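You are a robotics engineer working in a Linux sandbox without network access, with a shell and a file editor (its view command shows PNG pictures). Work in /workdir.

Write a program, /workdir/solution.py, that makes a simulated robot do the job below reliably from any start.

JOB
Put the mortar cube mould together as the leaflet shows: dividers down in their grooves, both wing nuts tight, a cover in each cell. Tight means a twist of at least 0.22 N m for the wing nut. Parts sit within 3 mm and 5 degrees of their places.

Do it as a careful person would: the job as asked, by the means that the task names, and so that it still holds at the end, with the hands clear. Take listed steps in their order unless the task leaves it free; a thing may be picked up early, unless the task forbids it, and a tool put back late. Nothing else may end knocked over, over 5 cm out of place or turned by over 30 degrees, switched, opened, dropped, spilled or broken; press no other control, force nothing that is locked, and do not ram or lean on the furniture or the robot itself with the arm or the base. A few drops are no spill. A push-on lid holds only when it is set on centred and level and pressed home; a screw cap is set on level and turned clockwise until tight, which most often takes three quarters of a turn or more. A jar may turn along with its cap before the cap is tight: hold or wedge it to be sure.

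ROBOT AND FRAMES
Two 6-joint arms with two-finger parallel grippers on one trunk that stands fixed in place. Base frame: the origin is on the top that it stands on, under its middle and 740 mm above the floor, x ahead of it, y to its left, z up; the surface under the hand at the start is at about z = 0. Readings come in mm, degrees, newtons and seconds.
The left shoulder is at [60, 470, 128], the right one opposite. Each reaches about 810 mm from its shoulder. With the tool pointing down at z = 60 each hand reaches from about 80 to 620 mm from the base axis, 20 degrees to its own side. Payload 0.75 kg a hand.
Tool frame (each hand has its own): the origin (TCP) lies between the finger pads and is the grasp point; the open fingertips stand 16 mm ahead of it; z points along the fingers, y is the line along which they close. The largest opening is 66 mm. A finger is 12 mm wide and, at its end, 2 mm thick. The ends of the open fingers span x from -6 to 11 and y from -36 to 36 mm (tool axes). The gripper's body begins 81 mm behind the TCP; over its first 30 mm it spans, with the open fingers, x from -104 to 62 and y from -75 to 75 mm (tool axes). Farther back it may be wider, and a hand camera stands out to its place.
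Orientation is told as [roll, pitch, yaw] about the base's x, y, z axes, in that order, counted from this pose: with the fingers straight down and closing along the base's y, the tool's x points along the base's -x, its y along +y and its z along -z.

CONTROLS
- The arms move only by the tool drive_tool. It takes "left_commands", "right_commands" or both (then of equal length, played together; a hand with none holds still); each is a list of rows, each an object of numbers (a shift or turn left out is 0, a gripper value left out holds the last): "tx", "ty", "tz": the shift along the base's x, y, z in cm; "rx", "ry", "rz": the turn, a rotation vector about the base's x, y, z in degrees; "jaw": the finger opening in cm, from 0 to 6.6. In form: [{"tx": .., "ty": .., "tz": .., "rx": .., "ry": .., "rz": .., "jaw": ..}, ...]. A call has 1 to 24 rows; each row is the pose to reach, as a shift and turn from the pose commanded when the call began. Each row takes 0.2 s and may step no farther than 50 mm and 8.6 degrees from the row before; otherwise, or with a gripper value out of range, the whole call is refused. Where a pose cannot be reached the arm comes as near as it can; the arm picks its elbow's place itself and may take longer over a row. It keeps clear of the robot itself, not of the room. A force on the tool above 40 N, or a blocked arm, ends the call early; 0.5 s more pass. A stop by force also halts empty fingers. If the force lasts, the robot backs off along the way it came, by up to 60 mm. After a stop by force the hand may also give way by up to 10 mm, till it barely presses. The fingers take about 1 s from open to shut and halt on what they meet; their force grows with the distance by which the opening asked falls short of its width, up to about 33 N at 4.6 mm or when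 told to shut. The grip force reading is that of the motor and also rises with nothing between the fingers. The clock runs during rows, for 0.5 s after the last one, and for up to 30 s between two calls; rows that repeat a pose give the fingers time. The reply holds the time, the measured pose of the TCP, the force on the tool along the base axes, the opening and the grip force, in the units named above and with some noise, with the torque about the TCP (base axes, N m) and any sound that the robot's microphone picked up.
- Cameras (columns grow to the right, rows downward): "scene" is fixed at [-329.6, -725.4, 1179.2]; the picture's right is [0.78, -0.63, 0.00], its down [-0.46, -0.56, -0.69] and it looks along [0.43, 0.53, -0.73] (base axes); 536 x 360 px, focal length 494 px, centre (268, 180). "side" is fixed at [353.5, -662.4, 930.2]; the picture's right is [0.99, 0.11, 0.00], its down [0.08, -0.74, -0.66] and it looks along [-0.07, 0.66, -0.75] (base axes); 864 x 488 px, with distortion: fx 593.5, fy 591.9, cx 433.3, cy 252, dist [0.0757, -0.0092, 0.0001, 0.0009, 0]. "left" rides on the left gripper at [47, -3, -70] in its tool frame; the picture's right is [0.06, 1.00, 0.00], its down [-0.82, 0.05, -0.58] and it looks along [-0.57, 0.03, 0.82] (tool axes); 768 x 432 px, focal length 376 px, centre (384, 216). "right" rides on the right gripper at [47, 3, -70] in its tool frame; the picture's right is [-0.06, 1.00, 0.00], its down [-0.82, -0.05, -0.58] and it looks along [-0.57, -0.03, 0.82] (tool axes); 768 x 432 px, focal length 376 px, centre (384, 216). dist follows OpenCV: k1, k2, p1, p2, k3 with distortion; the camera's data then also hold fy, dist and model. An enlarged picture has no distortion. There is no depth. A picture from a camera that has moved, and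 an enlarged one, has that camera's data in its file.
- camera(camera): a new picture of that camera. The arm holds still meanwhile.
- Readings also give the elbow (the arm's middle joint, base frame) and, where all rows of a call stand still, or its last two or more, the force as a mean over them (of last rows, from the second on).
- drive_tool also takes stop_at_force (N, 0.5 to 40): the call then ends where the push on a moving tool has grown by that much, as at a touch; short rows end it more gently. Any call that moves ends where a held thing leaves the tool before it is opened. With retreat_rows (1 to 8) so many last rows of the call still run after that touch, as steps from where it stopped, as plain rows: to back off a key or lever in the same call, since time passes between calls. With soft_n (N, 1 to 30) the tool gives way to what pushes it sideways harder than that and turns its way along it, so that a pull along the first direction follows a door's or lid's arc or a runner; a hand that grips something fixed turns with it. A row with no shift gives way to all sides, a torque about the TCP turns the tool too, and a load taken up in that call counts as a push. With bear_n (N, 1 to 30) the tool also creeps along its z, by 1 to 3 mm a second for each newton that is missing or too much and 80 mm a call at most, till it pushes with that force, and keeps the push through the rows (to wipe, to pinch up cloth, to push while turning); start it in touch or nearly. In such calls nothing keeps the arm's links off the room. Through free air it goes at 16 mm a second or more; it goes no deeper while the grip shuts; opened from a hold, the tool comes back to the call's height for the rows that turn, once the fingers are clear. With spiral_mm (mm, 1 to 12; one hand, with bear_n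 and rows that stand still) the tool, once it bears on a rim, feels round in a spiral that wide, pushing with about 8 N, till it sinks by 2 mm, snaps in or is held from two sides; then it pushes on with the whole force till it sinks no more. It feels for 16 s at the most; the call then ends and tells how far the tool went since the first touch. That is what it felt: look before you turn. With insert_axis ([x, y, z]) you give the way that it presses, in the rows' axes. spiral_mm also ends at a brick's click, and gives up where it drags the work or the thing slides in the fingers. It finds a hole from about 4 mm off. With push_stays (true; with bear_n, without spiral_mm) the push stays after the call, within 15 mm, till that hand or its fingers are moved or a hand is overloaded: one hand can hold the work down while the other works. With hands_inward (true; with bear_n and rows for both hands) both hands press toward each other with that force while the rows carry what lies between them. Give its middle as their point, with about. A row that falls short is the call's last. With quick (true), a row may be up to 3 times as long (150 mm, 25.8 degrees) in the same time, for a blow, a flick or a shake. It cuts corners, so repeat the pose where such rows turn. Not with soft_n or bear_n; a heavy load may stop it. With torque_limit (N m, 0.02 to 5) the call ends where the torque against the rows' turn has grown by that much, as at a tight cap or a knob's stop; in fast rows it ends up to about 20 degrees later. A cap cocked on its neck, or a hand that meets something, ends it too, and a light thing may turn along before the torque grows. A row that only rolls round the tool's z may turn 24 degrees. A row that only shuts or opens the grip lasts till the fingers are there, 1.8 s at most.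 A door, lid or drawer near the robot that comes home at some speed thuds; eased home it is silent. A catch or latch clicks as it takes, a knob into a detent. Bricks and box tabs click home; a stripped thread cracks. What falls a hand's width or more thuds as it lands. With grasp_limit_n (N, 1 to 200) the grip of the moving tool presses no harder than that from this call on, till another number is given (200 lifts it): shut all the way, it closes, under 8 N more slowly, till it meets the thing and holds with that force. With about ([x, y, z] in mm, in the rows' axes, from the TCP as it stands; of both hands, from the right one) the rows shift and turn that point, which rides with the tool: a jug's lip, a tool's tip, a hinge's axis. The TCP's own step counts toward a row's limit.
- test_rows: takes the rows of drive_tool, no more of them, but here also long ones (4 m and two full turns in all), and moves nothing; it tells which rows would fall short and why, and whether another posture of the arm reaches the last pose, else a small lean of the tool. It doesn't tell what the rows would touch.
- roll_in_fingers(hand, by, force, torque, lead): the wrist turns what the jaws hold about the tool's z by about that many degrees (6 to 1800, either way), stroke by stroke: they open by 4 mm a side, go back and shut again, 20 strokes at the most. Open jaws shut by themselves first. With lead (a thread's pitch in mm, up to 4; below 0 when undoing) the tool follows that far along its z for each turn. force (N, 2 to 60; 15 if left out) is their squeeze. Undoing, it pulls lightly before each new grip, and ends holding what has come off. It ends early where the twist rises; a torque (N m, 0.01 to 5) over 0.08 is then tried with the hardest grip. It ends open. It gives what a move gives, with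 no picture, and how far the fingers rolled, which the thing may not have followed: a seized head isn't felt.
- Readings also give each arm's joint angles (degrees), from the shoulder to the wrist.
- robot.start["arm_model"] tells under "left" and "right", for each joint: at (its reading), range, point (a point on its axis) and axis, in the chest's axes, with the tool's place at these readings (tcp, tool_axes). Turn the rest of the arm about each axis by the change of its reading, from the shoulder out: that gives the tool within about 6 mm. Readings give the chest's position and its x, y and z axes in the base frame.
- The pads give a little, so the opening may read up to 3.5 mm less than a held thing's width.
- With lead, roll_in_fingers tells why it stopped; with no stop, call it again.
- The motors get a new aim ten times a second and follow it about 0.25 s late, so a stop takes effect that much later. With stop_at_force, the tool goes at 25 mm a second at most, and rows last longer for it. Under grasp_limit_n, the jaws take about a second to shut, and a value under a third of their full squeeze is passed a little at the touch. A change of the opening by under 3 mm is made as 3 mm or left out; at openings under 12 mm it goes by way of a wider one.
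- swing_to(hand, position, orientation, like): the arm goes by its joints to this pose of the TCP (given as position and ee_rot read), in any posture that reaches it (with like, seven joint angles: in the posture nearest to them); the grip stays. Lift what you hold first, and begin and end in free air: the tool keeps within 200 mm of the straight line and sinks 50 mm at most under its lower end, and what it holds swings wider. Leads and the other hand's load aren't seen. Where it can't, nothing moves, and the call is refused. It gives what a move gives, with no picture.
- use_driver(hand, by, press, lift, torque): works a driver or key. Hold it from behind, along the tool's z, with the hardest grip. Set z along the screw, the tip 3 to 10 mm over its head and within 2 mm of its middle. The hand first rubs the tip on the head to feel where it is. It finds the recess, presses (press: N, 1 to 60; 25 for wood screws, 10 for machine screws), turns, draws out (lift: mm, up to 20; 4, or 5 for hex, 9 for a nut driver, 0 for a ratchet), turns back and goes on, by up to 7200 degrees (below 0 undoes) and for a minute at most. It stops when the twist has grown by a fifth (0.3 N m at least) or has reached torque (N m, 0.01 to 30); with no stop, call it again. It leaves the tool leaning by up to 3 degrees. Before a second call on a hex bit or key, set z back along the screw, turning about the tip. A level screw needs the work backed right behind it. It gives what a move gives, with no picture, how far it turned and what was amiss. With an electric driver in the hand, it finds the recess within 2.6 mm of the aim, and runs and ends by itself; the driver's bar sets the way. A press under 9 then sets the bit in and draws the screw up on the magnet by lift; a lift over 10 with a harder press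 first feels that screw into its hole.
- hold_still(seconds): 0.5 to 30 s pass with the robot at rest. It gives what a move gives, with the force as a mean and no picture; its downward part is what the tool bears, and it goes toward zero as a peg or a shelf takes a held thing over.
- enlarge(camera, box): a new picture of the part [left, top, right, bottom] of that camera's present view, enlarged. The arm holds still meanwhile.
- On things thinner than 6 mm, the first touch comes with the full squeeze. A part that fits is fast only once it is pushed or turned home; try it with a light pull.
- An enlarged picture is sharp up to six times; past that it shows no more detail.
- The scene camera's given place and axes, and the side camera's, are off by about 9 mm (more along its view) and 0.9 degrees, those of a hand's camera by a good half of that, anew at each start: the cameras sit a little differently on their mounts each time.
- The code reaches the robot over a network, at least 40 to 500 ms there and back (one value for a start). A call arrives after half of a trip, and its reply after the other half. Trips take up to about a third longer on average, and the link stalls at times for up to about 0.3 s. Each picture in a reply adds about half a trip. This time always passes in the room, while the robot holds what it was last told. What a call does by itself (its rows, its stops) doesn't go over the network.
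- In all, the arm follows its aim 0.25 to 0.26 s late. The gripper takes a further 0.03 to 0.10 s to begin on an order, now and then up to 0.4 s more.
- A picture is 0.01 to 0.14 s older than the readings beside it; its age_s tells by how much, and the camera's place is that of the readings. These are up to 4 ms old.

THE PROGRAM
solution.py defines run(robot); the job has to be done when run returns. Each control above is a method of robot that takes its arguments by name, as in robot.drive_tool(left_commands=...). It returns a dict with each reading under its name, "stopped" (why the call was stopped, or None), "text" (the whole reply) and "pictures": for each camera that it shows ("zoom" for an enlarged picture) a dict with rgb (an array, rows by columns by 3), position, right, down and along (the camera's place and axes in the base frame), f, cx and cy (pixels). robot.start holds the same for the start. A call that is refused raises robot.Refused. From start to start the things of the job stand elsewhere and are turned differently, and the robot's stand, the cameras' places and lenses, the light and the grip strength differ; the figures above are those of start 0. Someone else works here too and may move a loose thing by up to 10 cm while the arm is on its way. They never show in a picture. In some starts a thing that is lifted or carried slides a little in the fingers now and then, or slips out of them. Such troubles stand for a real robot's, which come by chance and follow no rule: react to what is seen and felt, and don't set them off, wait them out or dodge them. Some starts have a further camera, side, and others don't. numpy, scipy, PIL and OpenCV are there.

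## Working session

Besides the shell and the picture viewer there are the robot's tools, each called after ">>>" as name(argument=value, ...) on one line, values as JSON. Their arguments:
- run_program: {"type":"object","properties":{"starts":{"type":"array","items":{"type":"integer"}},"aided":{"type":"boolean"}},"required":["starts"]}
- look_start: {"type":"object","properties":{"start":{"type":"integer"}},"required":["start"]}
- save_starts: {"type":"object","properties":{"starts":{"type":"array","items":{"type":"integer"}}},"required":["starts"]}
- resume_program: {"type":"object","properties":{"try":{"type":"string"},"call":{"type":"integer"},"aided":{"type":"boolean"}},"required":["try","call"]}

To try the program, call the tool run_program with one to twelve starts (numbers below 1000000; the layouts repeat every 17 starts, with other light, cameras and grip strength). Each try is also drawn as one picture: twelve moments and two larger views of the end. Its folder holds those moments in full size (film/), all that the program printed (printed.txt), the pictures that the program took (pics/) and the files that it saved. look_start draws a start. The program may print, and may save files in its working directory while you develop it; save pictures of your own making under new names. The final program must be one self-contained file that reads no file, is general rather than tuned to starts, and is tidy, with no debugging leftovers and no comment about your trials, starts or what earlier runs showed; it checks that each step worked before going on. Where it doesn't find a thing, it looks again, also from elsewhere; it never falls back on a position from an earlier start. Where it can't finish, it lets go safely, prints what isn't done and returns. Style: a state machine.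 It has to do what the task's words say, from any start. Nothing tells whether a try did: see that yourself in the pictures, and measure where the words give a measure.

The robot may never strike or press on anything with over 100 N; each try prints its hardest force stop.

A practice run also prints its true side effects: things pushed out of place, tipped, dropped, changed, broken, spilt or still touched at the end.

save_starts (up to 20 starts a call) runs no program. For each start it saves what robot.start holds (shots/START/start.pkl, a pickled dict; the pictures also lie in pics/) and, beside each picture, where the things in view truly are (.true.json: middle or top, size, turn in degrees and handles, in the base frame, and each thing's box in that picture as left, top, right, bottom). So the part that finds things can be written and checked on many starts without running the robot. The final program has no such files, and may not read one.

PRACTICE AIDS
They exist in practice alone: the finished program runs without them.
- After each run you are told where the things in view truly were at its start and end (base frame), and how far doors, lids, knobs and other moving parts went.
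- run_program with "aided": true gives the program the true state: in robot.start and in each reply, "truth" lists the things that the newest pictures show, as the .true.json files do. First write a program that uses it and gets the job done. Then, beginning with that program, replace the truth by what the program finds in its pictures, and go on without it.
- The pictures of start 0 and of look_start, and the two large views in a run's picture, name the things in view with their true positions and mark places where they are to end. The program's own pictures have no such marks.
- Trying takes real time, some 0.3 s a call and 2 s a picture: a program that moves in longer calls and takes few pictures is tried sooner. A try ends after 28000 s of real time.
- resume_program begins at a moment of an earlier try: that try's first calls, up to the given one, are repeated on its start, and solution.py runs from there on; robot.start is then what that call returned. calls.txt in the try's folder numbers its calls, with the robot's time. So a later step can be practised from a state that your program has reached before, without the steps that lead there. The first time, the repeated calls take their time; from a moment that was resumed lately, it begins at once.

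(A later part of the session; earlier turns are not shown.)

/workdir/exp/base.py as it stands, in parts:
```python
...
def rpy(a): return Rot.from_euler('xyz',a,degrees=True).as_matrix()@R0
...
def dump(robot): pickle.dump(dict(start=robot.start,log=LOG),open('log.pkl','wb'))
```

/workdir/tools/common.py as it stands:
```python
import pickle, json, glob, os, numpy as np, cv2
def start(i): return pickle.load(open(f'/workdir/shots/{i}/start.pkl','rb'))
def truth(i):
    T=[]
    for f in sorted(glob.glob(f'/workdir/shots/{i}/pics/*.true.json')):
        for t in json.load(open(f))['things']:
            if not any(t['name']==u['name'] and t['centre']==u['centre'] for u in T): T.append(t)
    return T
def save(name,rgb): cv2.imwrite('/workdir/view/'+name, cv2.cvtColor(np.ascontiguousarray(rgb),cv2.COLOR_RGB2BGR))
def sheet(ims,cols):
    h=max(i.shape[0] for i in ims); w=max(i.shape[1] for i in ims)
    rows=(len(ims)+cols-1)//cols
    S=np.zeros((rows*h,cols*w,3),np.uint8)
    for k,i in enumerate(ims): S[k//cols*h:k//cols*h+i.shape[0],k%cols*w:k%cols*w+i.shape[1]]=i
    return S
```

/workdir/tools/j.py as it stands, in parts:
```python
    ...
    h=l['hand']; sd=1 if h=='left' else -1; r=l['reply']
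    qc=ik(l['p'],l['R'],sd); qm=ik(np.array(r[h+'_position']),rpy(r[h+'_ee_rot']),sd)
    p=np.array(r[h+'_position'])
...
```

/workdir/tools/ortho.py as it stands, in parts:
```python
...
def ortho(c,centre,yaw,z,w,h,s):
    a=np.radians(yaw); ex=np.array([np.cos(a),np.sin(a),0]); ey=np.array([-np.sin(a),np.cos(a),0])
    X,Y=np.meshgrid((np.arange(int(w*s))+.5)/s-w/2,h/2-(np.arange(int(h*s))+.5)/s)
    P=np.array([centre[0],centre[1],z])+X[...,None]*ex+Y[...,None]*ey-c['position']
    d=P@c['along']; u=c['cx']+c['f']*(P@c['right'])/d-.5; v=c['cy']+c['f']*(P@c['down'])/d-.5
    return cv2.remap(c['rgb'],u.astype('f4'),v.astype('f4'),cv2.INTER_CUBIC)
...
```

View /workdir/view/a.png

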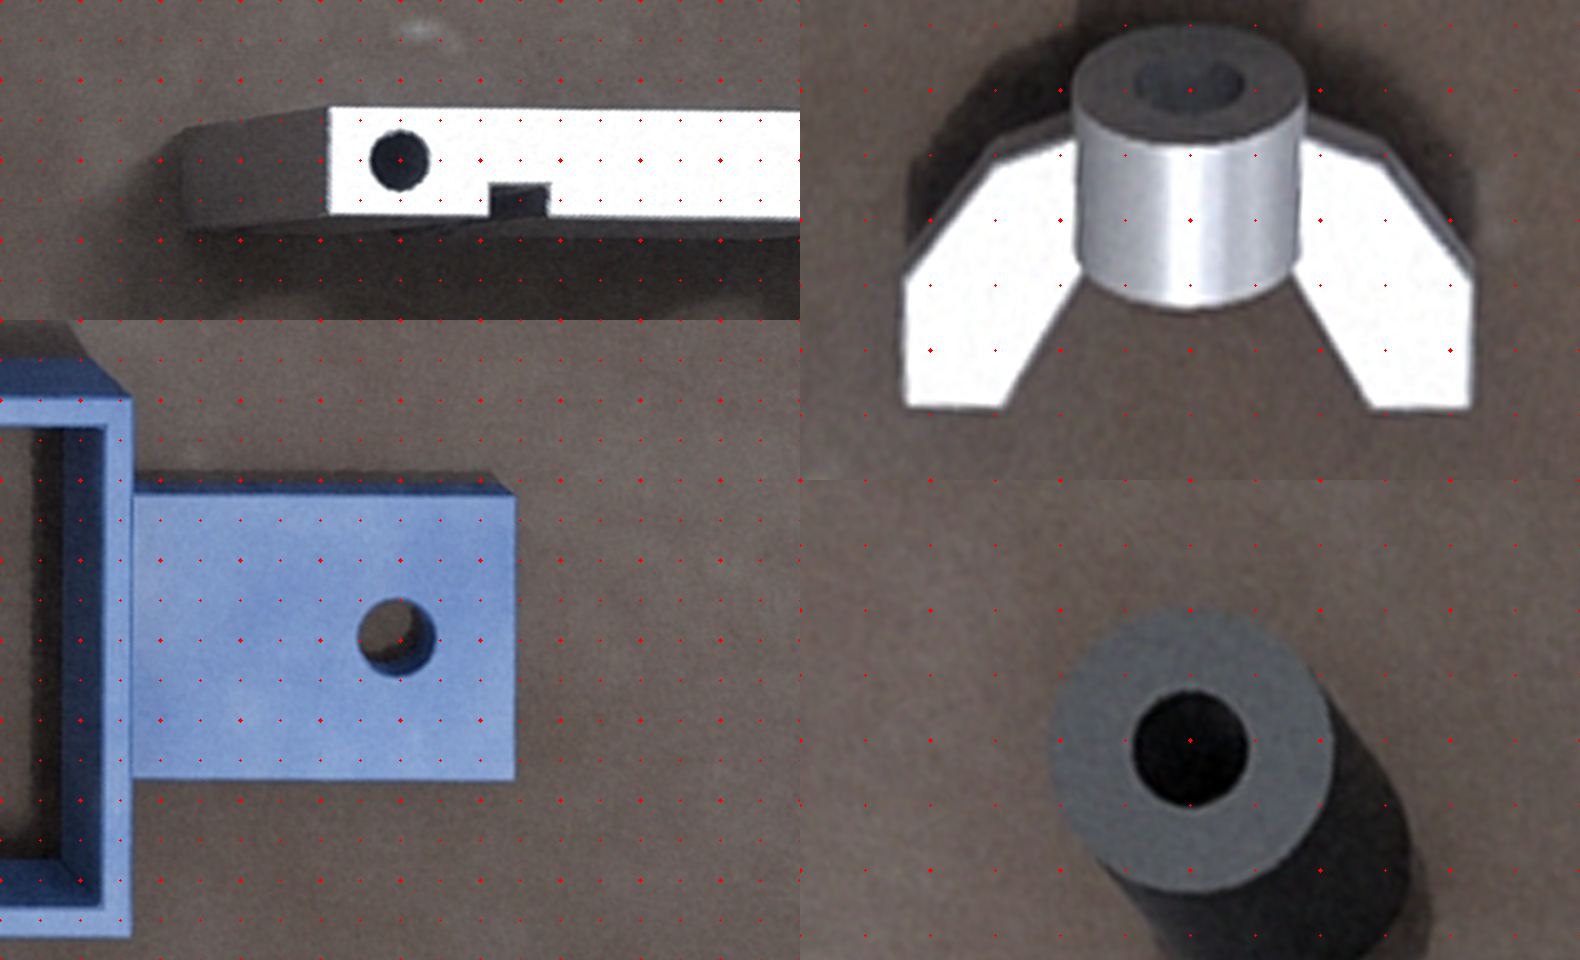

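```bash
mkdir -p /workdir/src; cd /workdir/src; cat > a_geometry.py <<'EOF'
import itertools
from enum import Enum, auto

import cv2
import numpy as np
from scipy import ndimage
from scipy.spatial import ConvexHull
from scipy.spatial.transform import Rotation

# ---------------------------------------------------------------- geometry

X, Y, Z = np.eye(3)
DOWN = np.diag([-1.0, 1.0, -1.0])
norm = np.linalg.norm


def unit(v):
    return v / np.maximum(norm(v, axis=-1, keepdims=True), 1e-12)


def turn(vector):
    """Rotation matrix of a rotation vector in degrees."""
    return cv2.Rodrigues(np.radians(np.asarray(vector, float)))[0]


def turn_of(R):
    """Rotation vector in degrees of a rotation matrix."""
    return Rotation.from_matrix(R[:3, :3]).as_rotvec(degrees=True)


def frame(p=(0, 0, 0), R=None):
    T = np.eye(4)
    T[:3, 3] = p
    if R is not None:
        T[:3, :3] = R
    return T


def flat(x, y, yaw, z=0.0):
    return frame((x, y, z), turn(Z * yaw))


def inv(T):
    return frame(-T[:3, :3].T @ T[:3, 3], T[:3, :3].T)


def carry(T, points):
    return np.asarray(points, float) @ T[:3, :3].T + T[:3, 3]


def nudge(T, step):
    """T shifted and turned (mm, degrees) in its own axes."""
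    return T @ frame(step[:3], turn(step[3:]))


def step_between(A, B):
    D = inv(A) @ B
    return np.r_[D[:3, 3], turn_of(D)]


def shifted(T, v):
    return frame(T[:3, 3] + v, T[:3, :3])


def yaw_of(T):
    return np.degrees(np.arctan2(T[1, 0], T[0, 0]))


def angle(a, b):
    return np.degrees(np.arccos(np.clip(unit(a) @ unit(b), -1, 1)))


def wrap(a, period=360):
    return (a + period / 2) % period - period / 2


def corners(low, high):
    return np.array(list(itertools.product(*zip(low, high))), float)


class Solid:
    """A convex body, given by points that span it."""

    def __init__(self, points):
        hull = ConvexHull(points)
        self.points = hull.points[hull.vertices]
        self.planes = np.unique(hull.equations.round(5), axis=0)
        self.middle = (self.points.min(0) + self.points.max(0)) / 2
        self.radius = norm(self.points - self.middle, axis=1).max()

    def hides(self, points, eye):
        """Which of the points the body hides from the eye."""
        ray = points - eye
        to_middle = self.middle - eye
        t = np.clip(ray @ to_middle / np.einsum("ij,ij->i", ray, ray), 0, 1)
        near = norm(ray * t[:, None] - to_middle, axis=1) < self.radius
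        if near.any():
            start = self.planes[:, :3] @ eye + self.planes[:, 3]
            slope = ray[near] @ self.planes[:, :3].T
            slope[np.abs(slope) < 1e-9] = 1e-9
            t = -start / slope
            enter = np.where(slope < 0, t, 0).max(1)
            leave = np.where(slope > 0, t, 1).min(1)
            near[near] = np.maximum(enter, 0) < np.minimum(leave, 1)
        return near

    def distance(self, points):
        return (points @ self.planes[:, :3].T + self.planes[:, 3]).max(-1)


class Shape:
    """A rigid part: sampled edges that a camera can see, and convex solids."""

    SPACING = 0.7

    def __init__(self, paint):
        self.paint = paint
        self.runs, self.cones, self.solids = [], [], []

    def _add(self, *columns):
        self.runs.append(np.stack(np.broadcast_arrays(*columns), 1))

    def edge(self, a, b, n1, n2, hollow=False):
        """A straight edge between two faces with the outward normals n1 and n2."""
        a, b, n1, n2 = (np.asarray(v, float) for v in (a, b, n1, n2))
        length = norm(b - a)
        count = int(length / self.SPACING + 0.618) + 1
        t = (np.arange(count) + 0.5) / count
        for piece in np.array_split(t, int(length / 43.3) + 1):
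            self._faces(a + piece[:, None] * (b - a), unit(b - a), n1, n2, hollow)

    def _faces(self, points, tangent, n1, n2, hollow):
        cos = np.sum(n1 * n2, -1, keepdims=True)
        sign = 1 if hollow else -1
        self._add(points, tangent, n1, n2, sign * unit(n2 - cos * n1), sign * unit(n1 - cos * n2))

    def rim(self, x, y, z, r, up=1, bore=False, hollow=False):
        """The circle where a level face meets an upright cylinder or bore."""
        for quarter in np.array_split(np.linspace(0, 2 * np.pi, 64, endpoint=False), 4):
            out = np.c_[np.cos(quarter), np.sin(quarter), 0 * quarter]
            self._faces([x, y, z] + r * out, np.cross(Z, out), Z * up, -out if bore else out, hollow)

    def outline(self, points, normal, depth, skip=(), back=True):
        """Edges of a prism: points go anticlockwise round its face, and it reaches depth behind."""
        points, normal = np.asarray(points, float), np.asarray(normal, float)
        along = np.roll(points, -1, 0) - points
        out = unit(np.cross(along, normal))
        for k, p in enumerate(points):
            q = p - normal * depth
            if k not in skip:
                self.edge(p, p + along[k], normal, out[k])
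                if back:
                    self.edge(q, q + along[k], -normal, out[k])
                if (k - 1) % len(points) not in skip:
                    self.edge(p, q, out[k - 1], out[k], np.cross(along[k - 1], along[k]) @ normal < 0)

    def block(self, low, high):
        self.solids.append(Solid(corners(low, high)))

    def box(self, low, high, **how):
        (x0, y0, z0), (x1, y1, z1) = low, high
        self.outline([(x0, y0, z1), (x1, y0, z1), (x1, y1, z1), (x0, y1, z1)], Z, z1 - z0, **how)
        self.block(low, high)

    def cone(self, x, y, z0, r0, z1, r1, seen=True):
        """An upright cylinder or cone, whose outline depends on the view."""
        if seen:
            self.cones.append((x, y, z0, r0, z1, r1))
        a = np.linspace(0, 2 * np.pi, 12, endpoint=False)
        self.solids.append(Solid(np.vstack([np.c_[x + r * np.cos(a), y + r * np.sin(a), z + 0 * a]
                                            for z, r in ((z0, r0), (z1, r1))])))

    def finish(self):
        self.points = np.vstack([s.points for s in self.solids])
        self.middle = (self.points.min(0) + self.points.max(0)) / 2
        self.radius = norm(self.points - self.middle, axis=1).max()
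        self.samples = np.concatenate(self.runs + [np.zeros((0, 6, 3))])
        self.run_of = np.repeat(np.arange(len(self.runs)), [len(r) for r in self.runs])
        return self

    def edges_for(self, eye):
        """Samples (point, tangent, two normals, two ways into the faces) and their run numbers."""
        samples, runs, run = [self.samples], [self.run_of], len(self.runs)
        for x, y, z0, r0, z1, r1 in self.cones:
            dx, dy = eye[0] - x, eye[1] - y
            cos = (r0 + (r1 - r0) * (eye[2] - z0) / (z1 - z0)) / max(np.hypot(dx, dy), 1e-6)
            count = int((z1 - z0) / self.SPACING + 0.618) + 1
            t = ((np.arange(count) + 0.5) / count)[:, None]
            for side in (-1, 1) if abs(cos) < 0.9 else ():
                a = np.arctan2(dy, dx) + side * np.arccos(cos)
                out = np.array([np.cos(a), np.sin(a), 0])
                low, high = [x, y, z0] + r0 * out, [x, y, z1] + r1 * out
                facing = unit(eye - low) * 0.3
                samples.append(np.stack(np.broadcast_arrays(
                    low + t * (high - low), unit(high - low), out + facing, out - facing, -out, -out), 1))
                runs.append(np.full(count, run))
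                run += 1
        return np.concatenate(samples), np.concatenate(runs).astype(int)

    def hides(self, points, eye):
        hidden = np.zeros(len(points), bool)
        ray = points - eye
        t = np.clip(ray @ (self.middle - eye) / np.einsum("ij,ij->i", ray, ray), 0, 1)
        near = np.flatnonzero(norm(eye + ray * t[:, None] - self.middle, axis=1) < self.radius)
        for solid in self.solids:
            if len(near):
                behind = solid.hides(points[near], eye)
                hidden[near[behind]] = True
                near = near[~behind]
        return hidden

    def distance(self, points):
        return np.min([s.distance(points) for s in self.solids], 0)

EOF
cat > c_vision.py <<'EOF'

# ---------------------------------------------------------------- fitting shapes to pictures


class Pose:
    """A rigid transform that a fit may change; sigma is its doubt in its own axes (mm, degrees)."""

    def __init__(self, T, sigma):
        self.expect(T, sigma)

    def expect(self, T, sigma):
        self.T, self.prior = T.copy(), T.copy()
        sigma = np.asarray(sigma, float)
        self.sigma = np.repeat(sigma, 3) if len(sigma) == 2 else sigma
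        self.doubt = self.sigma.copy()


def chained(chain):
    T = np.eye(4)
    for link in chain:
        T = T @ (link.T if isinstance(link, Pose) else link)
    return T


class Body:
    """A shape at the end of a chain of transforms."""

    def __init__(self, shape, *chain):
        self.shape, self.chain = shape, chain

    @property
    def T(self):
        return chained(self.chain)


def paints(rgb):
    """How much each colour looks like each kind of surface, from 0 to 1."""
    r, g, b = np.moveaxis(np.asarray(rgb, np.float32) + 3, -1, 0)
    warm, yellow, blue = np.log(r / g), np.log(g / b), np.log(b / r)

    def above(value, limit, width):
        return np.clip((value - limit) / width + 0.5, 0, 1)

    return {
        "orange": above(warm, 0.52, 0.2) * above(yellow, 0.25, 0.2),
        "brass": above(yellow, 0.55, 0.3) * above(-warm, -0.52, 0.2),
        "wood": above(-blue, 0.3, 0.2) * above(-warm, -0.55, 0.2),
        "blue": above(blue, 0.3, 0.2),
        "grey": above(-np.abs(blue), -0.45, 0.2),
        "dark": above(-np.abs(blue), -0.3, 0.2) * above(-g, -130, 60),
    }


class View:
    """One picture, the chain that leads to its camera, and what stands in it."""

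    def __init__(self, picture, *chain):
        rgb = picture["rgb"]
        self.f, self.centre = picture["f"], np.array([picture["cx"], picture["cy"]]) - 0.5
        if np.any(picture.get("dist", 0)):
            lens = np.array([[self.f, 0, self.centre[0]], [0, picture.get("fy", self.f), self.centre[1]], [0, 0, 1]])
            plain = lens.copy()
            plain[1, 1] = self.f
            rgb = cv2.undistort(rgb, lens, np.asarray(picture["dist"], float), None, plain)
        self.rgb, self.chain = rgb, chain
        self.size = np.array(rgb.shape[1::-1])
        self.bodies, self.screens = [], []
        self._levels = {}

    @property
    def T(self):
        return chained(self.chain)

    def level(self, step):
        """The picture, smoothed for reading it at steps of so many pixels."""
        if step not in self._levels:
            self._levels[step] = cv2.GaussianBlur(self.rgb.astype(np.float32), (0, 0), 0.6 * step)
        return self._levels[step]

    def project(self, points):
        local = carry(inv(self.T), points)
        depth = np.maximum(local[..., 2], 1e-3)
        return self.centre + self.f * local[..., :2] / depth[..., None], depth

    def inside(self, pixels, margin=2):
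        return np.all((pixels > margin) & (pixels < self.size - 1 - margin), -1)

    def hidden(self, points, but=()):
        eye, hidden = self.T[:3, 3], np.zeros(len(points), bool)
        for body in self.bodies + self.screens:
            if body not in but:
                back = inv(body.T)
                hidden |= body.shape.hides(carry(back, points), carry(back, eye))
        return hidden

    def read(self, pixels, step=1):
        pixels = pixels.astype(np.float32)
        return cv2.remap(self.level(step), pixels[..., 0], pixels[..., 1], cv2.INTER_LINEAR,
                         borderMode=cv2.BORDER_REPLICATE)


def camera_frame(picture):
    R = np.array([picture["right"], picture["down"], picture["along"]], float).T
    u, _, v = np.linalg.svd(R)
    return frame(picture["position"], u @ v)


class Edges:
    """The edge samples of one body that one view should show, and what it shows near them."""

    PEAKS = 4

    def __init__(self, view, body, spacing=5.0):
        self.view, self.body = view, body
        T, camera = body.T, view.T
        eye = carry(inv(T), camera[:3, 3])
        s, run = body.shape.edges_for(eye)
        ray = unit(eye - s[:, 0])
        front = np.einsum("nkj,nj->nk", s[:, 2:4], ray) > 0.03
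        pixels, depth = view.project(carry(T, s[:, 0]))
        tangent = view.project(carry(T, s[:, 0] + 0.1 * s[:, 1]))[0] - pixels
        keep = front.any(1) & (depth > 15) & view.inside(pixels) & (norm(np.cross(s[:, 1], ray), axis=1) > 0.2)
        stride = norm(np.diff(pixels, axis=0, prepend=pixels[:1]), axis=1).clip(0, spacing)
        keep &= np.diff(np.floor(np.cumsum(stride) / spacing + 1e-6), prepend=-1) > 0
        index = np.flatnonzero(keep)
        if len(index):
            lifted = s[index, 0] + 0.15 * unit(s[index, 2] + s[index, 3]) + 0.6 * ray[index]
            index = index[~view.hidden(carry(T, lifted))]
        self.index, self.local, self.run = index, s[index, 0], run[index]
        self.pixels, self.scale = pixels[index], view.f / depth[index]
        self.tangent = unit(tangent[index])
        self.normal = self.tangent[:, ::-1] * [-1, 1]
        reach = [np.sum((view.project(carry(T, self.local + 0.1 * s[index, k]))[0] - self.pixels) * self.normal, 1)
                 for k in (4, 5)]
        self.painted = [np.any([front[index, k] & (side * reach[k] > 0) for k in (0, 1)], 0) for side in (-1, 1)]

    def __len__(self):
        return len(self.index)

    def offsets(self):
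        """How far each sample has moved across its edge since it was laid out, in pixels."""
        return np.sum((self.view.project(carry(self.body.T, self.local))[0] - self.pixels) * self.normal, 1)

    def slopes(self, columns, count):
        """Change of those offsets with each free number of the poses."""
        points, camera = carry(self.body.T, self.local), self.view.T
        local = carry(inv(camera), points)
        g = np.c_[self.normal, -np.sum(self.normal * local[:, :2], 1) / local[:, 2]]
        g = (g * (self.view.f / local[:, 2:])) @ camera[:3, :3].T
        J = np.zeros((len(self), count))
        for chain, sign in ((self.body.chain, 1), (self.view.chain, -1)):
            for k, link in enumerate(chain):
                if isinstance(link, Pose) and link in columns:
                    W = chained(chain[:k + 1])
                    block = np.c_[g @ W[:3, :3], np.radians(np.cross(points - W[:3, 3], g) @ W[:3, :3])]
                    J[:, columns[link]] += sign * block[:, link.sigma > 0]
        return J

    def search(self, reach):
        """Find the colour steps within reach pixels across each sample."""
        self.step = step = int(np.clip(2 ** np.ceil(np.log2(max(reach / 24, 1))), 1, 8))
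        half = int(reach / step) + 4
        across = np.arange(-half, half + 1) * step
        line = self.pixels[:, None] + across[:, None] * self.normal[:, None]
        colour = np.mean([self.view.read(line + t * step * self.tangent[:, None], step) for t in (-1.6, 0, 1.6)], 0)
        level = np.sqrt(colour + 10)
        change = np.zeros(colour.shape[:2])
        change[:, 1:-1] = norm(level[:, 2:] - level[:, :-2], axis=2)
        change[~self.view.inside(line, 0)] = 0
        strength = change ** 2 / (change ** 2 + 0.6 ** 2)
        paint = paints(colour)[self.body.shape.paint]
        for side, painted in zip((2, -2), self.painted):
            strength[painted] *= 0.15 + 0.85 * np.roll(paint[painted], side, 1)
        left, right = np.roll(change, 1, 1), np.roll(change, -1, 1)
        strength[(change <= left) | (change < right) | (change < 0.15)] = 0
        strength[:, :2] = strength[:, -2:] = 0
        place = across + step * 0.5 * (right - left) / np.maximum(2 * change - left - right, 1e-6)
        best = np.argsort(-strength * (1 - 0.3 * np.abs(across) / across[-1]), 1)[:, :self.PEAKS]
        self.strength = np.take_along_axis(strength, best, 1)
        self.found = np.where(self.strength > 0, np.take_along_axis(place, best, 1), 1e3)
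        self.tolerance = np.hypot(0.7 * step, 0.2 * self.scale)
        shared = np.bincount(self.run)[self.run]
        self.weight = 1 / ((0.4 * step) ** 2 + shared * ((0.2 * step) ** 2 + (0.08 * self.scale) ** 2))

    def matches(self):
        """For each sample, from 0 to 1, how well the picture shows an edge where it now lies."""
        miss = (self.found - self.offsets()[:, None]) / (1.5 * self.tolerance[:, None])
        return (np.minimum(self.strength * 1.6, 1) * np.exp(-0.5 * miss ** 2)).max(1)


class Fit:
    """Moves the given poses till the edges of the views' bodies lie on the pictures' edges."""

    def __init__(self, views, poses, rounds=3, spacing=5.0, reach=90):
        self.columns, self.count = {}, 0
        for pose in poses:
            free = int(np.sum(pose.sigma > 0))
            self.columns[pose] = slice(self.count, self.count + free)
            self.count += free
        self.sigma = np.concatenate([p.sigma[p.sigma > 0] for p in poses] + [[]])
        self.random = np.random.default_rng(0)
        spread = np.diag(self.sigma ** 2)
        for k in range(rounds):
            self.edges = [e for v in views for b in v.bodies if len(e := Edges(v, b, spacing))]
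            if not self.edges:
                return
            J = [e.slopes(self.columns, self.count) for e in self.edges]
            doubts = [np.sqrt(np.einsum("ij,ij->i", j @ spread, j)) for j in J]
            for e, doubt in zip(self.edges, doubts):
                e.search(np.clip(2.5 * np.percentile(doubt, 80) + 0.6 * e.scale.mean(), 5, reach))
            if self.count:
                covariance = self._solve(np.vstack(J), np.concatenate(doubts), spread, 24 if k == 0 else 6)
                spread = 0.02 * spread + 9 * covariance
        for pose, columns in self.columns.items():
            pose.doubt = np.zeros(6)
            pose.doubt[pose.sigma > 0] = np.sqrt(np.diag(covariance)[columns])

    def _solve(self, J, doubt, spread, tries):
        found, strength, tolerance, weight = (
            np.concatenate([getattr(e, name) for e in self.edges])
            for name in ("found", "strength", "tolerance", "weight"))
        away = np.concatenate([step_between(p.prior, p.T)[p.sigma > 0] for p in self.columns])
        prior = self.sigma ** -2
        worth = 0.25 * np.sqrt(np.minimum(weight * tolerance ** 2, 1))

        def likeness(steps, width):
            miss = (found - (steps @ J.T)[..., None]) / width[:, None]
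            return strength * np.exp(-0.5 * np.minimum(miss * miss, 60))

        def score(steps, width):
            return 4 * likeness(steps, width).max(-1) @ worth - 0.5 * (away + steps) ** 2 @ prior

        def improve(steps, width):
            like = likeness(steps, width)
            total = like.sum(-1)
            aim = (like * found).sum(-1) / np.maximum(total, 1e-12)
            w = weight * (tolerance / width) ** 2 * total / (total + 0.25)
            H = np.array([(J.T * row) @ J for row in w]) + np.diag(prior)
            return np.linalg.solve(H, ((w * aim) @ J - prior * away)[..., None])[..., 0], H

        root = np.linalg.cholesky(spread + 1e-12 * np.eye(self.count))
        draws = self.random.standard_normal((12 * tries, self.count)) @ root.T
        draws = draws[np.argsort(-score(draws, np.hypot(tolerance, 0.3 * doubt)))[:tries]]
        steps = np.vstack([np.zeros(self.count), draws])
        for part in (0.5, 0.35, 0.25, 0.17, 0.11, 0.07, 0.04, 0.02):
            steps = improve(steps, np.hypot(tolerance, part * doubt))[0]
        steps = np.vstack([np.zeros(self.count), steps])
        steps = steps[np.argsort(-score(steps, 1.5 * tolerance))[:3]]
        for part in (1.5, 1.2, 1, 1, 1):
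            steps, H = improve(steps, part * tolerance)
        best = np.argmax(score(steps, tolerance))
        for pose, columns in self.columns.items():
            step = np.zeros(6)
            step[pose.sigma > 0] = steps[best, columns]
            pose.T = nudge(pose.T, step)
        return np.linalg.inv(H[best])

    def support(self, shape=None, link=None, view=None):
        """The share of the chosen edges that the pictures confirm, and their length in mm."""
        chosen = [e for e in self.edges if shape in (None, e.body.shape) and view in (None, e.view)
                  and (link is None or any(link is other for other in e.body.chain))]
        if not chosen:
            return 0.0, 0.0
        length = np.concatenate([5 / e.scale for e in chosen])
        return float(np.concatenate([e.matches() for e in chosen]).mean()), float(length.sum())
EOF
cat > /workdir/tools/shapes_dev.py <<'EOF'
DIM=dict(pt=10,studx=127,studr=4,pinx=99,piny=32,pinr=3,pinh=22,pintop=25,pintr=1.5,studtop=97,studtr=3,
 wl=108,wt=7,wh=50,wholex=99,wholer=3.8,gw=3.7,gd=4,g1=28,g2=84,
 dt=3,dw=28.5,dh=50,
 cl=141,cw=33.5,cx=91,ci=29.5,cix=87,ch=20,lw=18,lt=5,chx=127,chr=5,
 sr=11,si=4.5,sh=20,
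 vw=27,vz0=4,vz1=8,vp=24,kr=10,kn=8.5,kz=22,kt=40,
 nr=9,nh=13,ni=4,nt=1.5,na=3,nbx=15,nbz=5.5,ncz=14,nw=22,ntop=24,ndx=14.3,nez=13,nrt=8.5,
 rl=66,rw=34.5,rb=6,rt=16,rp=36,rs=4)
def shapes(d):
    class D: pass
    D.__dict__; d=type('D',(),d); S={}
    s=Shape('grey'); s.box((-145,-55,0),(145,55,d.pt))
    for a in (-1,1):
        s.cone(a*d.studx,0,d.pt,d.studr,d.studtop-2,d.studr); s.rim(a*d.studx,0,d.studtop,d.studtr)
        for b in (-1,1):
            s.cone(a*d.pinx,b*d.piny,d.pt,d.pinr,d.pinh,d.pinr); s.cone(a*d.pinx,b*d.piny,d.pinh,d.pinr,d.pintop,d.pintr); s.rim(a*d.pinx,b*d.piny,d.pintop,d.pintr); s.rim(a*d.pinx,b*d.piny,d.pt,d.pinr,hollow=True)
    S['mould plate']=s.finish()
    s=Shape('grey'); pts=[(-d.wl,-d.wt),(d.wl,-d.wt),(d.wl,d.wt)]; G=(d.g2,d.g1,-d.g1,-d.g2)
    for g in G: pts+=[(g+d.gw,d.wt),(g+d.gw,d.wt-d.gd),(g-d.gw,d.wt-d.gd),(g-d.gw,d.wt)]
    pts+=[(-d.wl,d.wt)]
    s.outline([(x,y,d.wh) for x,y in pts],Z,d.wh); s.block((-d.wl,-d.wt,0),(d.wl,d.wt-d.gd,d.wh))
    e=[d.wl]+[g+k*d.gw for g in G for k in (1,-1)]+[-d.wl]
    for a,b in zip(e[::2],e[1::2]): s.block((b,0,0),(a,d.wt,d.wh))
    for a in (-1,1): s.rim(a*d.wholex,0,d.wh,d.wholer,bore=True)
    S['mould wall']=s.finish()
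    s=Shape('brass'); s.box((-d.dt,-d.dw,0),(d.dt,d.dw,d.dh)); S['divider']=s.finish()
    s=Shape('blue'); s.outline([(-d.cx,-d.cw,d.ch),(d.cx,-d.cw,d.ch),(d.cx,d.cw,d.ch),(-d.cx,d.cw,d.ch)],Z,d.ch)
    s.outline([(-d.cix,-d.ci,d.ch),(-d.cix,d.ci,d.ch),(d.cix,d.ci,d.ch),(d.cix,-d.ci,d.ch)],Z,d.ch)
    for a in (-1,1):
        s.block((-d.cx,a*d.ci,0),(d.cx,a*d.cw,d.ch)); s.block((a*d.cix,-d.cw,0),(a*d.cx,d.cw,d.ch))
        s.box((a*d.cx,-a*d.lw,0),(a*d.cl,a*d.lw,d.lt),skip=(3,)); s.rim(a*d.chx,0,d.lt,d.chr,bore=True); s.edge((a*d.cx,-d.lw,d.lt),(a*d.cx,d.lw,d.lt),Z,a*X,True)
    S['filling collar']=s.finish()
    s=Shape('dark'); s.cone(0,0,0,d.sr,d.sh,d.sr); s.rim(0,0,d.sh,d.sr); s.rim(0,0,0,d.sr,-1); s.rim(0,0,d.sh,d.si,bore=True); S['spacer']=s.finish()
    s=Shape('orange'); s.box((-d.vw,-d.vw,d.vz0),(d.vw,d.vw,d.vz1)); s.box((-d.vp,-d.vp,0),(d.vp,d.vp,d.vz0))
    s.cone(0,0,d.vz1,d.kn,d.kz-3,d.kn); s.cone(0,0,d.kz,d.kr,d.kt-2,d.kr); s.rim(0,0,d.kt-.7,d.kr-.7); s.rim(0,0,d.vz1,d.kn,hollow=True); S['cell cover']=s.finish()
    s=Shape('grey'); s.cone(0,0,0,d.nr,d.nh,d.nrt); s.rim(0,0,0,d.nr,-1); s.rim(0,0,d.nh,d.nrt); s.rim(0,0,0,d.ni,-1,bore=True); s.rim(0,0,d.nh,d.ni,bore=True)
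    for a in (-1,1):
        w=[(a*x,-a*d.nt,z) for x,z in ((8.8,d.na),(d.nbx,d.nbz),(d.nw,d.ncz),(d.nw,d.ntop),(d.ndx,d.ntop),(8.4,d.nez))]
        s.outline(w,-a*Y,2*d.nt,skip=(5,)); s.solids.append(Solid(np.vstack([w,np.array(w)*[1,-1,1]])))
    S['wing nut']=s.finish()
    s=Shape('wood'); s.box((-d.rl,-d.rw,0),(d.rl,d.rw,d.rb)); e=[-d.rl]+[g*d.rp+k*d.rs for g in (-1.5,-.5,.5,1.5) for k in (-1,1)]+[d.rl]
    for a,b in zip(e[::2],e[1::2]): s.box((a,-d.rw,d.rb),(b,d.rw,d.rt),back=False)
    S['rack']=s.finish()
    return S
EOF
cat > /workdir/tools/dev.py <<'EOF'
import sys,time; sys.path.insert(0,'/workdir/tools')
from common import *
for f in ('src/a_geometry.py','src/c_vision.py','tools/shapes_dev.py'): exec(open('/workdir/'+f).read())
np.set_printoptions(precision=2,suppress=True,linewidth=200)
def draw(fit,view,k=1):
    im=(255*(view.rgb/255.)**0.75).astype(np.uint8); im=cv2.resize(im,None,fx=k,fy=k,interpolation=cv2.INTER_CUBIC)
    for e in fit.edges:
        if e.view is view:
            p=view.project(carry(e.body.T,e.local))[0]
            for (u,v),m in zip(p,e.matches()): cv2.circle(im,(int((u+.5)*k*16-8),int((v+.5)*k*16-8)),14,(0,255,0) if m>.4 else (255,0,0),-1,cv2.LINE_AA,4)
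    return im
def true_T(t):
    x,y,z=t['centre']
    if t['name']=='wing nut' and t['tilt']>45: return flat(x,y,t['yaw'],z)@frame(R=turn(X*90))@frame((0,0,-12))
    return flat(x,y,t['yaw'],t['foot_top_z'][0])
pic=lambda l:list(l['reply']['pictures'].values())[0]
EOF
cat > /workdir/tools/t1.py <<'EOF'
from dev import *
D=pickle.load(open('/workdir/runs/005_start2/log.pkl','rb')); D3=pickle.load(open('/workdir/runs/003_start2/log.pkl','rb'))
S=shapes(DIM); tr=[t for t in truth(2) if t['name'] in S]
B=[]
for t in tr:
    p=Pose(true_T(t),(.4,.4,0,0,0,.4) if t['name']!='wing nut' else (.4,.4,.4,3,1,3)); b=Body(S[t['name']],p); b.name=t['name']; B.append(b)
dv=[t for t in tr if t['name']=='divider']; c=np.mean([t['centre'] for t in dv],0)
b=Body(S['rack'],Pose(flat(c[0],c[1],dv[0]['yaw']),(.5,.5,0,0,0,.5))); b.name='rack'; B.append(b)
views=[];cams={}
for cam in ('scene','side'):
    cp=Pose(camera_frame(D['start']['pictures'][cam]),(6,.6)); cams[cam]=cp
    v=View(D['start']['pictures'][cam],cp); v.bodies=B
    t=time.time(); f=Fit([v],[cp],spacing=3); print(cam,f.support(),step_between(cp.prior,cp.T),cp.doubt,time.time()-t)
    for l in [l for l in D['log'] if l.get('cam')==cam and l['tag']!='grip']+[l for l in D3['log'] if l.get('cam')==cam and l['tag']=='det']:
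        v=View(pic(l),cp); v.bodies=B; views.append(v)
    cp.expect(cp.T,(1,.07))
t=time.time(); f=Fit(views,list(cams.values())+[b.chain[0] for b in B],rounds=2,spacing=8); print(f.support(),time.time()-t)
for b in B: print(b.name,f.support(link=b.chain[0]),step_between(b.chain[0].prior,b.T))
save('a.png',sheet([draw(f,views[i]) for i in (24+15-1,24+13,24+4,24+10)],2))
pickle.dump((cams,[(b.name,b.T) for b in B]),open('/tmp/t1.pkl','wb'))
EOF
cd /workdir/tools; python3 t1.py
```

```text
scene (0.702896415155244, 18253.307433646594) [ -7.55 -21.03  -1.32  -0.28   0.85   0.31] [1.17 1.35 0.41 0.06 0.05 0.03] 0.27912473678588867
side (0.7011611850337478, 17380.091589614694) [ -1.8  -10.81  -8.94  -0.82  -0.3   -0.21] [1.2  1.27 0.53 0.06 0.06 0.03] 0.23260951042175293
(0.698467693625775, 55080.490606784275) 5.565654516220093
mould plate (0.6371152041484197, 10111.160104951414) [0.95 0.5  0.   0.   0.   0.21]
mould wall (0.6607090904557307, 6485.087742738687) [-0.48  0.74  0.    0.    0.    0.2 ]
mould wall (0.6380547275493851, 6618.764094402655) [-0.67 -0.78  0.    0.    0.   -0.28]
divider (0.7404238544547381, 1193.2278626444302) [ 0.39 -0.03  0.    0.    0.    0.87]
divider (0.7538831979658431, 1377.7960507602106) [ 0.24 -0.04  0.    0.    0.    0.68]
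divider (0.7639349185631549, 1527.2415995772385) [ 0.17 -0.07  0.    0.    0.    0.63]
divider (0.7752566817451779, 1687.160497729631) [ 0.05 -0.26  0.    0.    0.    0.76]
filling collar (0.7799809015499491, 7375.415606788342) [-0.48  0.51  0.    0.    0.   -0.04]
spacer (0.9634674492610137, 933.2084158297063) [ 0.57  0.15  0.    0.    0.   -0.  ]
spacer (0.8750926042102604, 650.7278107700552) [-0.96 -1.22  0.    0.    0.   -0.  ]
cell cover (0.6660665911909944, 3447.38798927019) [0.47 0.87 0.   0.   0.   0.42]
cell cover (0.609100597849611, 2782.7492982933827) [-1.52 -0.4   0.    0.    0.   -0.14]
cell cover (0.5667912937970196, 1533.0786767062054) [ 0.37  0.39  0.    0.    0.   -0.59]
wing nut (0.8456788578560251, 1389.952171954501) [ 0.51  0.27 -0.54 -0.67  0.04  0.54]
wing nut (0.8271591837210306, 1393.7890000696398) [ 0.5   0.01 -0.13 -0.79 -0.12  0.37]
rack (0.6922480424838762, 6573.743684297988) [ 0.45 -0.32  0.    0.    0.    0.21]
```

View /workdir/view/a.png

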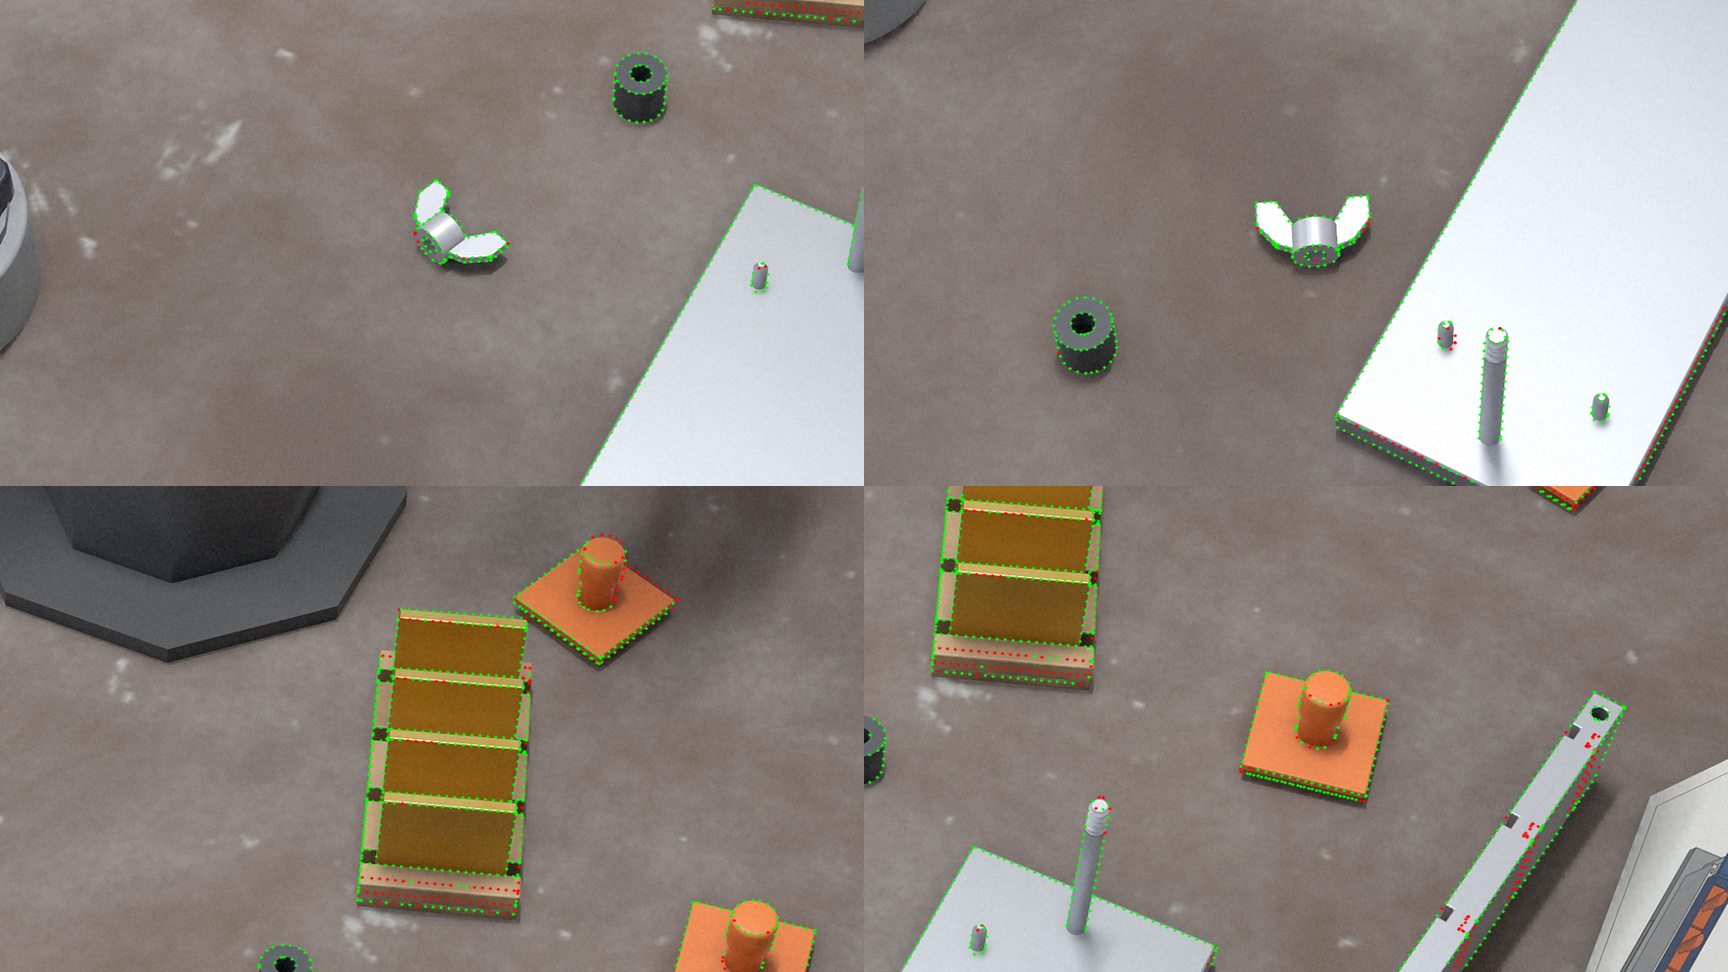

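```bash
cd /workdir/tools; python3 - <<'EOF'
s=open('shapes_dev.py').read()
s=s.replace("""    s.outline([(x,y,d.wh) for x,y in pts],Z,d.wh); s.block((-d.wl,-d.wt,0),(d.wl,d.wt-d.gd,d.wh))""","""    s.outline([(-x,-y,d.wh) for x,y in pts],Z,d.wh); s.block((-d.wl,d.gd-d.wt,0),(d.wl,d.wt,d.wh))""").replace("s.block((b,0,0),(a,d.wt,d.wh))","s.block((b,-d.wt,0),(a,0,d.wh))")
s=s.replace("rl=66,rw=34.5,rb=6,rt=16,rp=36,rs=4)","rl=70,rw=34.5,rb=6,rt=16,rp=36.001,rs=4,\n fx0=6,fx1=-6,fz0=16,fz1=16,fy0=0.0,fy1=0.0,fix=-15,fiy=1.1,fox=14,foy=25,ftx=6,fty=1.2)")
s=s.replace("    return S","""    for a in (-1,1):
        s=Shape('dark'); m=np.array([1,a,1])
        A,B,C,E,F=(np.array(p)*m for p in ((d.fx0,d.fy0,d.fz0),(d.fx1,d.fy1,d.fz1),(d.fix,d.fiy,-45),(d.ftx,d.fty,16),(d.fox,d.foy,-30)))
        s.edge(A,B,-a*Y,Z); s.edge(B,C,-a*Y,-X); s.edge(E,E+(F-E)*.8,X,a*Y+.3*Z)
        s.solids.append(Solid(np.array([A,B,C,E,F,B+a*Y,(d.fix,a*32,-45),(17,a*2,-45),(17,a*32,-45)])))
        s.block((-20,a*4,-75),(19,a*45,-39))
        S['finger%d'%a]=s.finish()
    return S""")
open('shapes_dev.py','w').write(s)
EOF
cat >> dev.py <<'EOF'
def fit_dims(views,poses,dim,names,S,iters=3,spacing=6,sig=1.0,quiet=False):
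    for it in range(iters):
        f=Fit(views,poses,rounds=1 if it else 2,spacing=spacing)
        name_of={id(v):k for k,v in S.items()}
        alt=[shapes({**dim,n:dim[n]+1e-3}) for n in names]
        for e in f.edges: e.search(max(5,(1.5 if it<iters-1 else .7)*e.scale.mean()))
        J=[]
        for e in f.edges:
            eye=carry(inv(e.body.T),e.view.T[:3,3]); cols=[]
            n0=len(e.body.shape.edges_for(eye)[0])
            for A in alt:
                sh=A[name_of[id(e.body.shape)]]
                if np.array_equal(sh.samples,e.body.shape.samples) and sh.cones==e.body.shape.cones: cols.append(np.zeros(len(e))); continue
                s=sh.edges_for(eye)[0]
                if len(s)!=n0: cols.append(np.zeros(len(e))); continue
                cols.append((np.sum((e.view.project(carry(e.body.T,s[e.index,0]))[0]-e.pixels)*e.normal,1)-e.offsets())/1e-3)
            J.append(np.c_[e.slopes(f.columns,f.count),np.array(cols).T])
        J=np.vstack(J); cat=lambda n:np.concatenate([getattr(e,n) for e in f.edges])
        off=np.concatenate([e.offsets() for e in f.edges]); found=cat('found')-off[:,None]; st=cat('strength'); tol=cat('tolerance'); W=cat('weight'); sc=cat('scale')
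        away=np.r_[np.concatenate([step_between(p.prior,p.T)[p.sigma>0] for p in f.columns]),np.zeros(len(names))]; pr=np.r_[f.sigma**-2,np.full(len(names),sig**-2)]
        x=np.zeros(J.shape[1])
        for k in ((.8,.6,.4,.25,.1,0,0,0) if it<iters-1 else (.2,.1,0,0)):
            wd=np.hypot(tol,k*sc); like=st*np.exp(-.5*np.minimum(((found-(J@x)[:,None])/wd[:,None])**2,60)); tot=like.sum(1); aim=(like*found).sum(1)/np.maximum(tot,1e-12); w=W*tot/(tot+.25)
            H=(J.T*w)@J+np.diag(pr); x=np.linalg.solve(H,(w*aim)@J-pr*away)
        for p,c in f.columns.items():
            s=np.zeros(6); s[p.sigma>0]=x[c]; p.T=nudge(p.T,s)
        for n,v in zip(names,x[f.count:]): dim[n]=dim[n]+v
        N=shapes(dim)
        for k in S: S[k].__dict__.update(N[k].__dict__)
        sd=np.sqrt(np.diag(np.linalg.inv(H)))[f.count:]
    print(' '.join('%s=%.2f(%.2f)'%(n,dim[n],s) for n,s in zip(names,sd)))
    return f
def MOUNT(h):
    s=start(0); rpy=lambda a:Rotation.from_euler('xyz',a,degrees=True).as_matrix()@DOWN
    Ts=[]
    for i in range(34):
        s=start(i); Ts.append(inv(frame(s[h+'_position'],rpy(s[h+'_ee_rot'])))@camera_frame(s['pictures'][h]))
    d=np.array([step_between(Ts[0],T) for T in Ts]); return nudge(Ts[0],d.mean(0)),d.std(0)
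EOF
cat > t2.py <<'EOF'
from dev import *
M={h:MOUNT(h) for h in ('left','right')}
for h in M: print(h,M[h][0].round(5).tolist(),M[h][1])
M={h:M[h][0] for h in M}; pickle.dump(M,open('/tmp/mount.pkl','wb'))
D=pickle.load(open('/workdir/runs/005_start2/log.pkl','rb'))
dim=dict(DIM); S=shapes(dim)
def fingers(gap): return [Body(S['finger%d'%a],frame((0,a*gap/2,0))) for a in (-1,1)]
views=[];poses=[]
for h in M:
    p=Pose(M[h],(4,.5)); poses.append(p)
    for l in D['log']:
        if l['kind']=='shot' and l['cam']==h and l['tag'].startswith('gap') and l['tag']!='gap0':
            v=View(pic(l),p); v.bodies=fingers(float(l['tag'][3:])); views.append(v)
from scipy.optimize import least_squares
obs={66:[(243,123),(0,167),(506,141),(768,213)],35:[(307,127),(30,194),(447,136),(683,232)],20:[(336,128),(103,197),(416,134),(633,227)]}
pts={66:[(243,123),(249,157),(506,141),(497,174)],35:[(307,127),(308,161),(447,136),(439,170)],20:[(336,128),(336,163),(416,134),(412,168)]}
def res(x):
    v=views[0]; poses[0].T=nudge(M['left'],x[:6]); r=list(x[:6]/[4,4,4,.4,.4,.4])
    for g in obs:
        for k,a in enumerate((-1,1)):
            r+=list((v.project(np.array([(6,a*g/2,16),(-6,a*g/2,16)]))[0]-pts[g][2*k:2*k+2]).ravel())
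            A,B=v.project(np.array([(6,a*(g/2+1),16),(x[6],a*(g/2+x[7]),-30)]))[0]; n=unit(B-A)[::-1]*[1,-1]
            r.append((obs[g][2*k+1]-A)@n)
    return r
x=least_squares(res,[0]*6+[14,25]).x; print(x,np.abs(res(x)).max()); dim['fox'],dim['foy']=x[6:]; poses[0].T=M['left'].copy()
N=shapes(dim)
for k in S: S[k].__dict__.update(N[k].__dict__)
for p in poses:
    f=Fit([v for v in views if v.chain[0] is p],[p]); print(f.support(),step_between(p.prior,p.T))
names='fx0 fx1 fy0 fy1 fix fiy fox foy ftx fty'.split()
f=fit_dims(views,poses,dim,names,S,4)
for i in range(0,34):
    s=start(i)
    for h in M:
        p=Pose(M[h],(4,.5)); v=View(s['pictures'][h],p); v.bodies=fingers(66); g=Fit([v],[p])
        if g.support()[0]>.7: views.append(v); poses.append(p)
        else: print('bad',i,h,g.support())
for p in poses: p.sigma=np.array([3,3,3,.4,.4,.4])
d=np.array([step_between(p.prior,p.T) for p in poses]); print(len(d),d.mean(0),d.std(0))
f=Fit(views[:10],[])
ims=[]
for k in (0,2,4,7):
    im=draw(f,views[k]); v=views[k]; u,w=np.meshgrid(np.arange(0,768,8),np.arange(0,432,8)); P=carry(v.T,np.c_[(u.ravel()-384)/v.f,(w.ravel()-216)/v.f,np.ones(u.size)]*300); hd=v.hidden(P)
    for a,b in zip(u.ravel()[hd],w.ravel()[hd]): im[b:b+2,a:a+2]=(255,255,0)
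    ims.append(im)
save('a.png',sheet(ims,2)); pickle.dump((dim,[p.T for p in poses[:2]]),open('/tmp/t2.pkl','wb'))
EOF
python3 t2.py
```

```text
left [[0.05977, -0.81677, -0.57387, 47.1896], [0.99821, 0.04905, 0.03415, -2.64349], [0.00026, -0.57488, 0.81824, -69.42456], [0.0, 0.0, 0.0, 1.0]] [0.97 0.79 0.54 0.06 0.05 0.06]
right [[-0.05984, -0.81672, -0.57392, 47.46188], [0.99821, -0.04874, -0.03473, 2.73192], [0.00039, -0.57497, 0.81818, -69.79659], [0.0, 0.0, 0.0, 1.0]] [0.83 0.72 0.47 0.06 0.05 0.07]
[ 3.07  4.52 -1.52 -1.32 -0.57 -0.24 17.77 15.54] 5.740562954281727
(0.5463609704708028, 877.7347856222823) [ 3.3   4.61 -0.92 -0.85 -0.54 -0.57]
(0.5660556447313587, 815.013325116566) [ 1.99  3.11  3.93 -1.06 -0.51  0.63]
fx0=6.02(1.00) fx1=-0.72(0.55) fy0=-0.05(0.07) fy1=-0.07(0.06) fix=-23.17(0.59) fiy=6.14(0.10) fox=18.40(0.54) foy=21.50(0.65) ftx=9.13(0.56) fty=1.87(0.60)
70 [-0.06  0.19 -0.37  0.15  0.03  0.02] [3.08 3.3  4.79 0.27 0.3  0.28]
```

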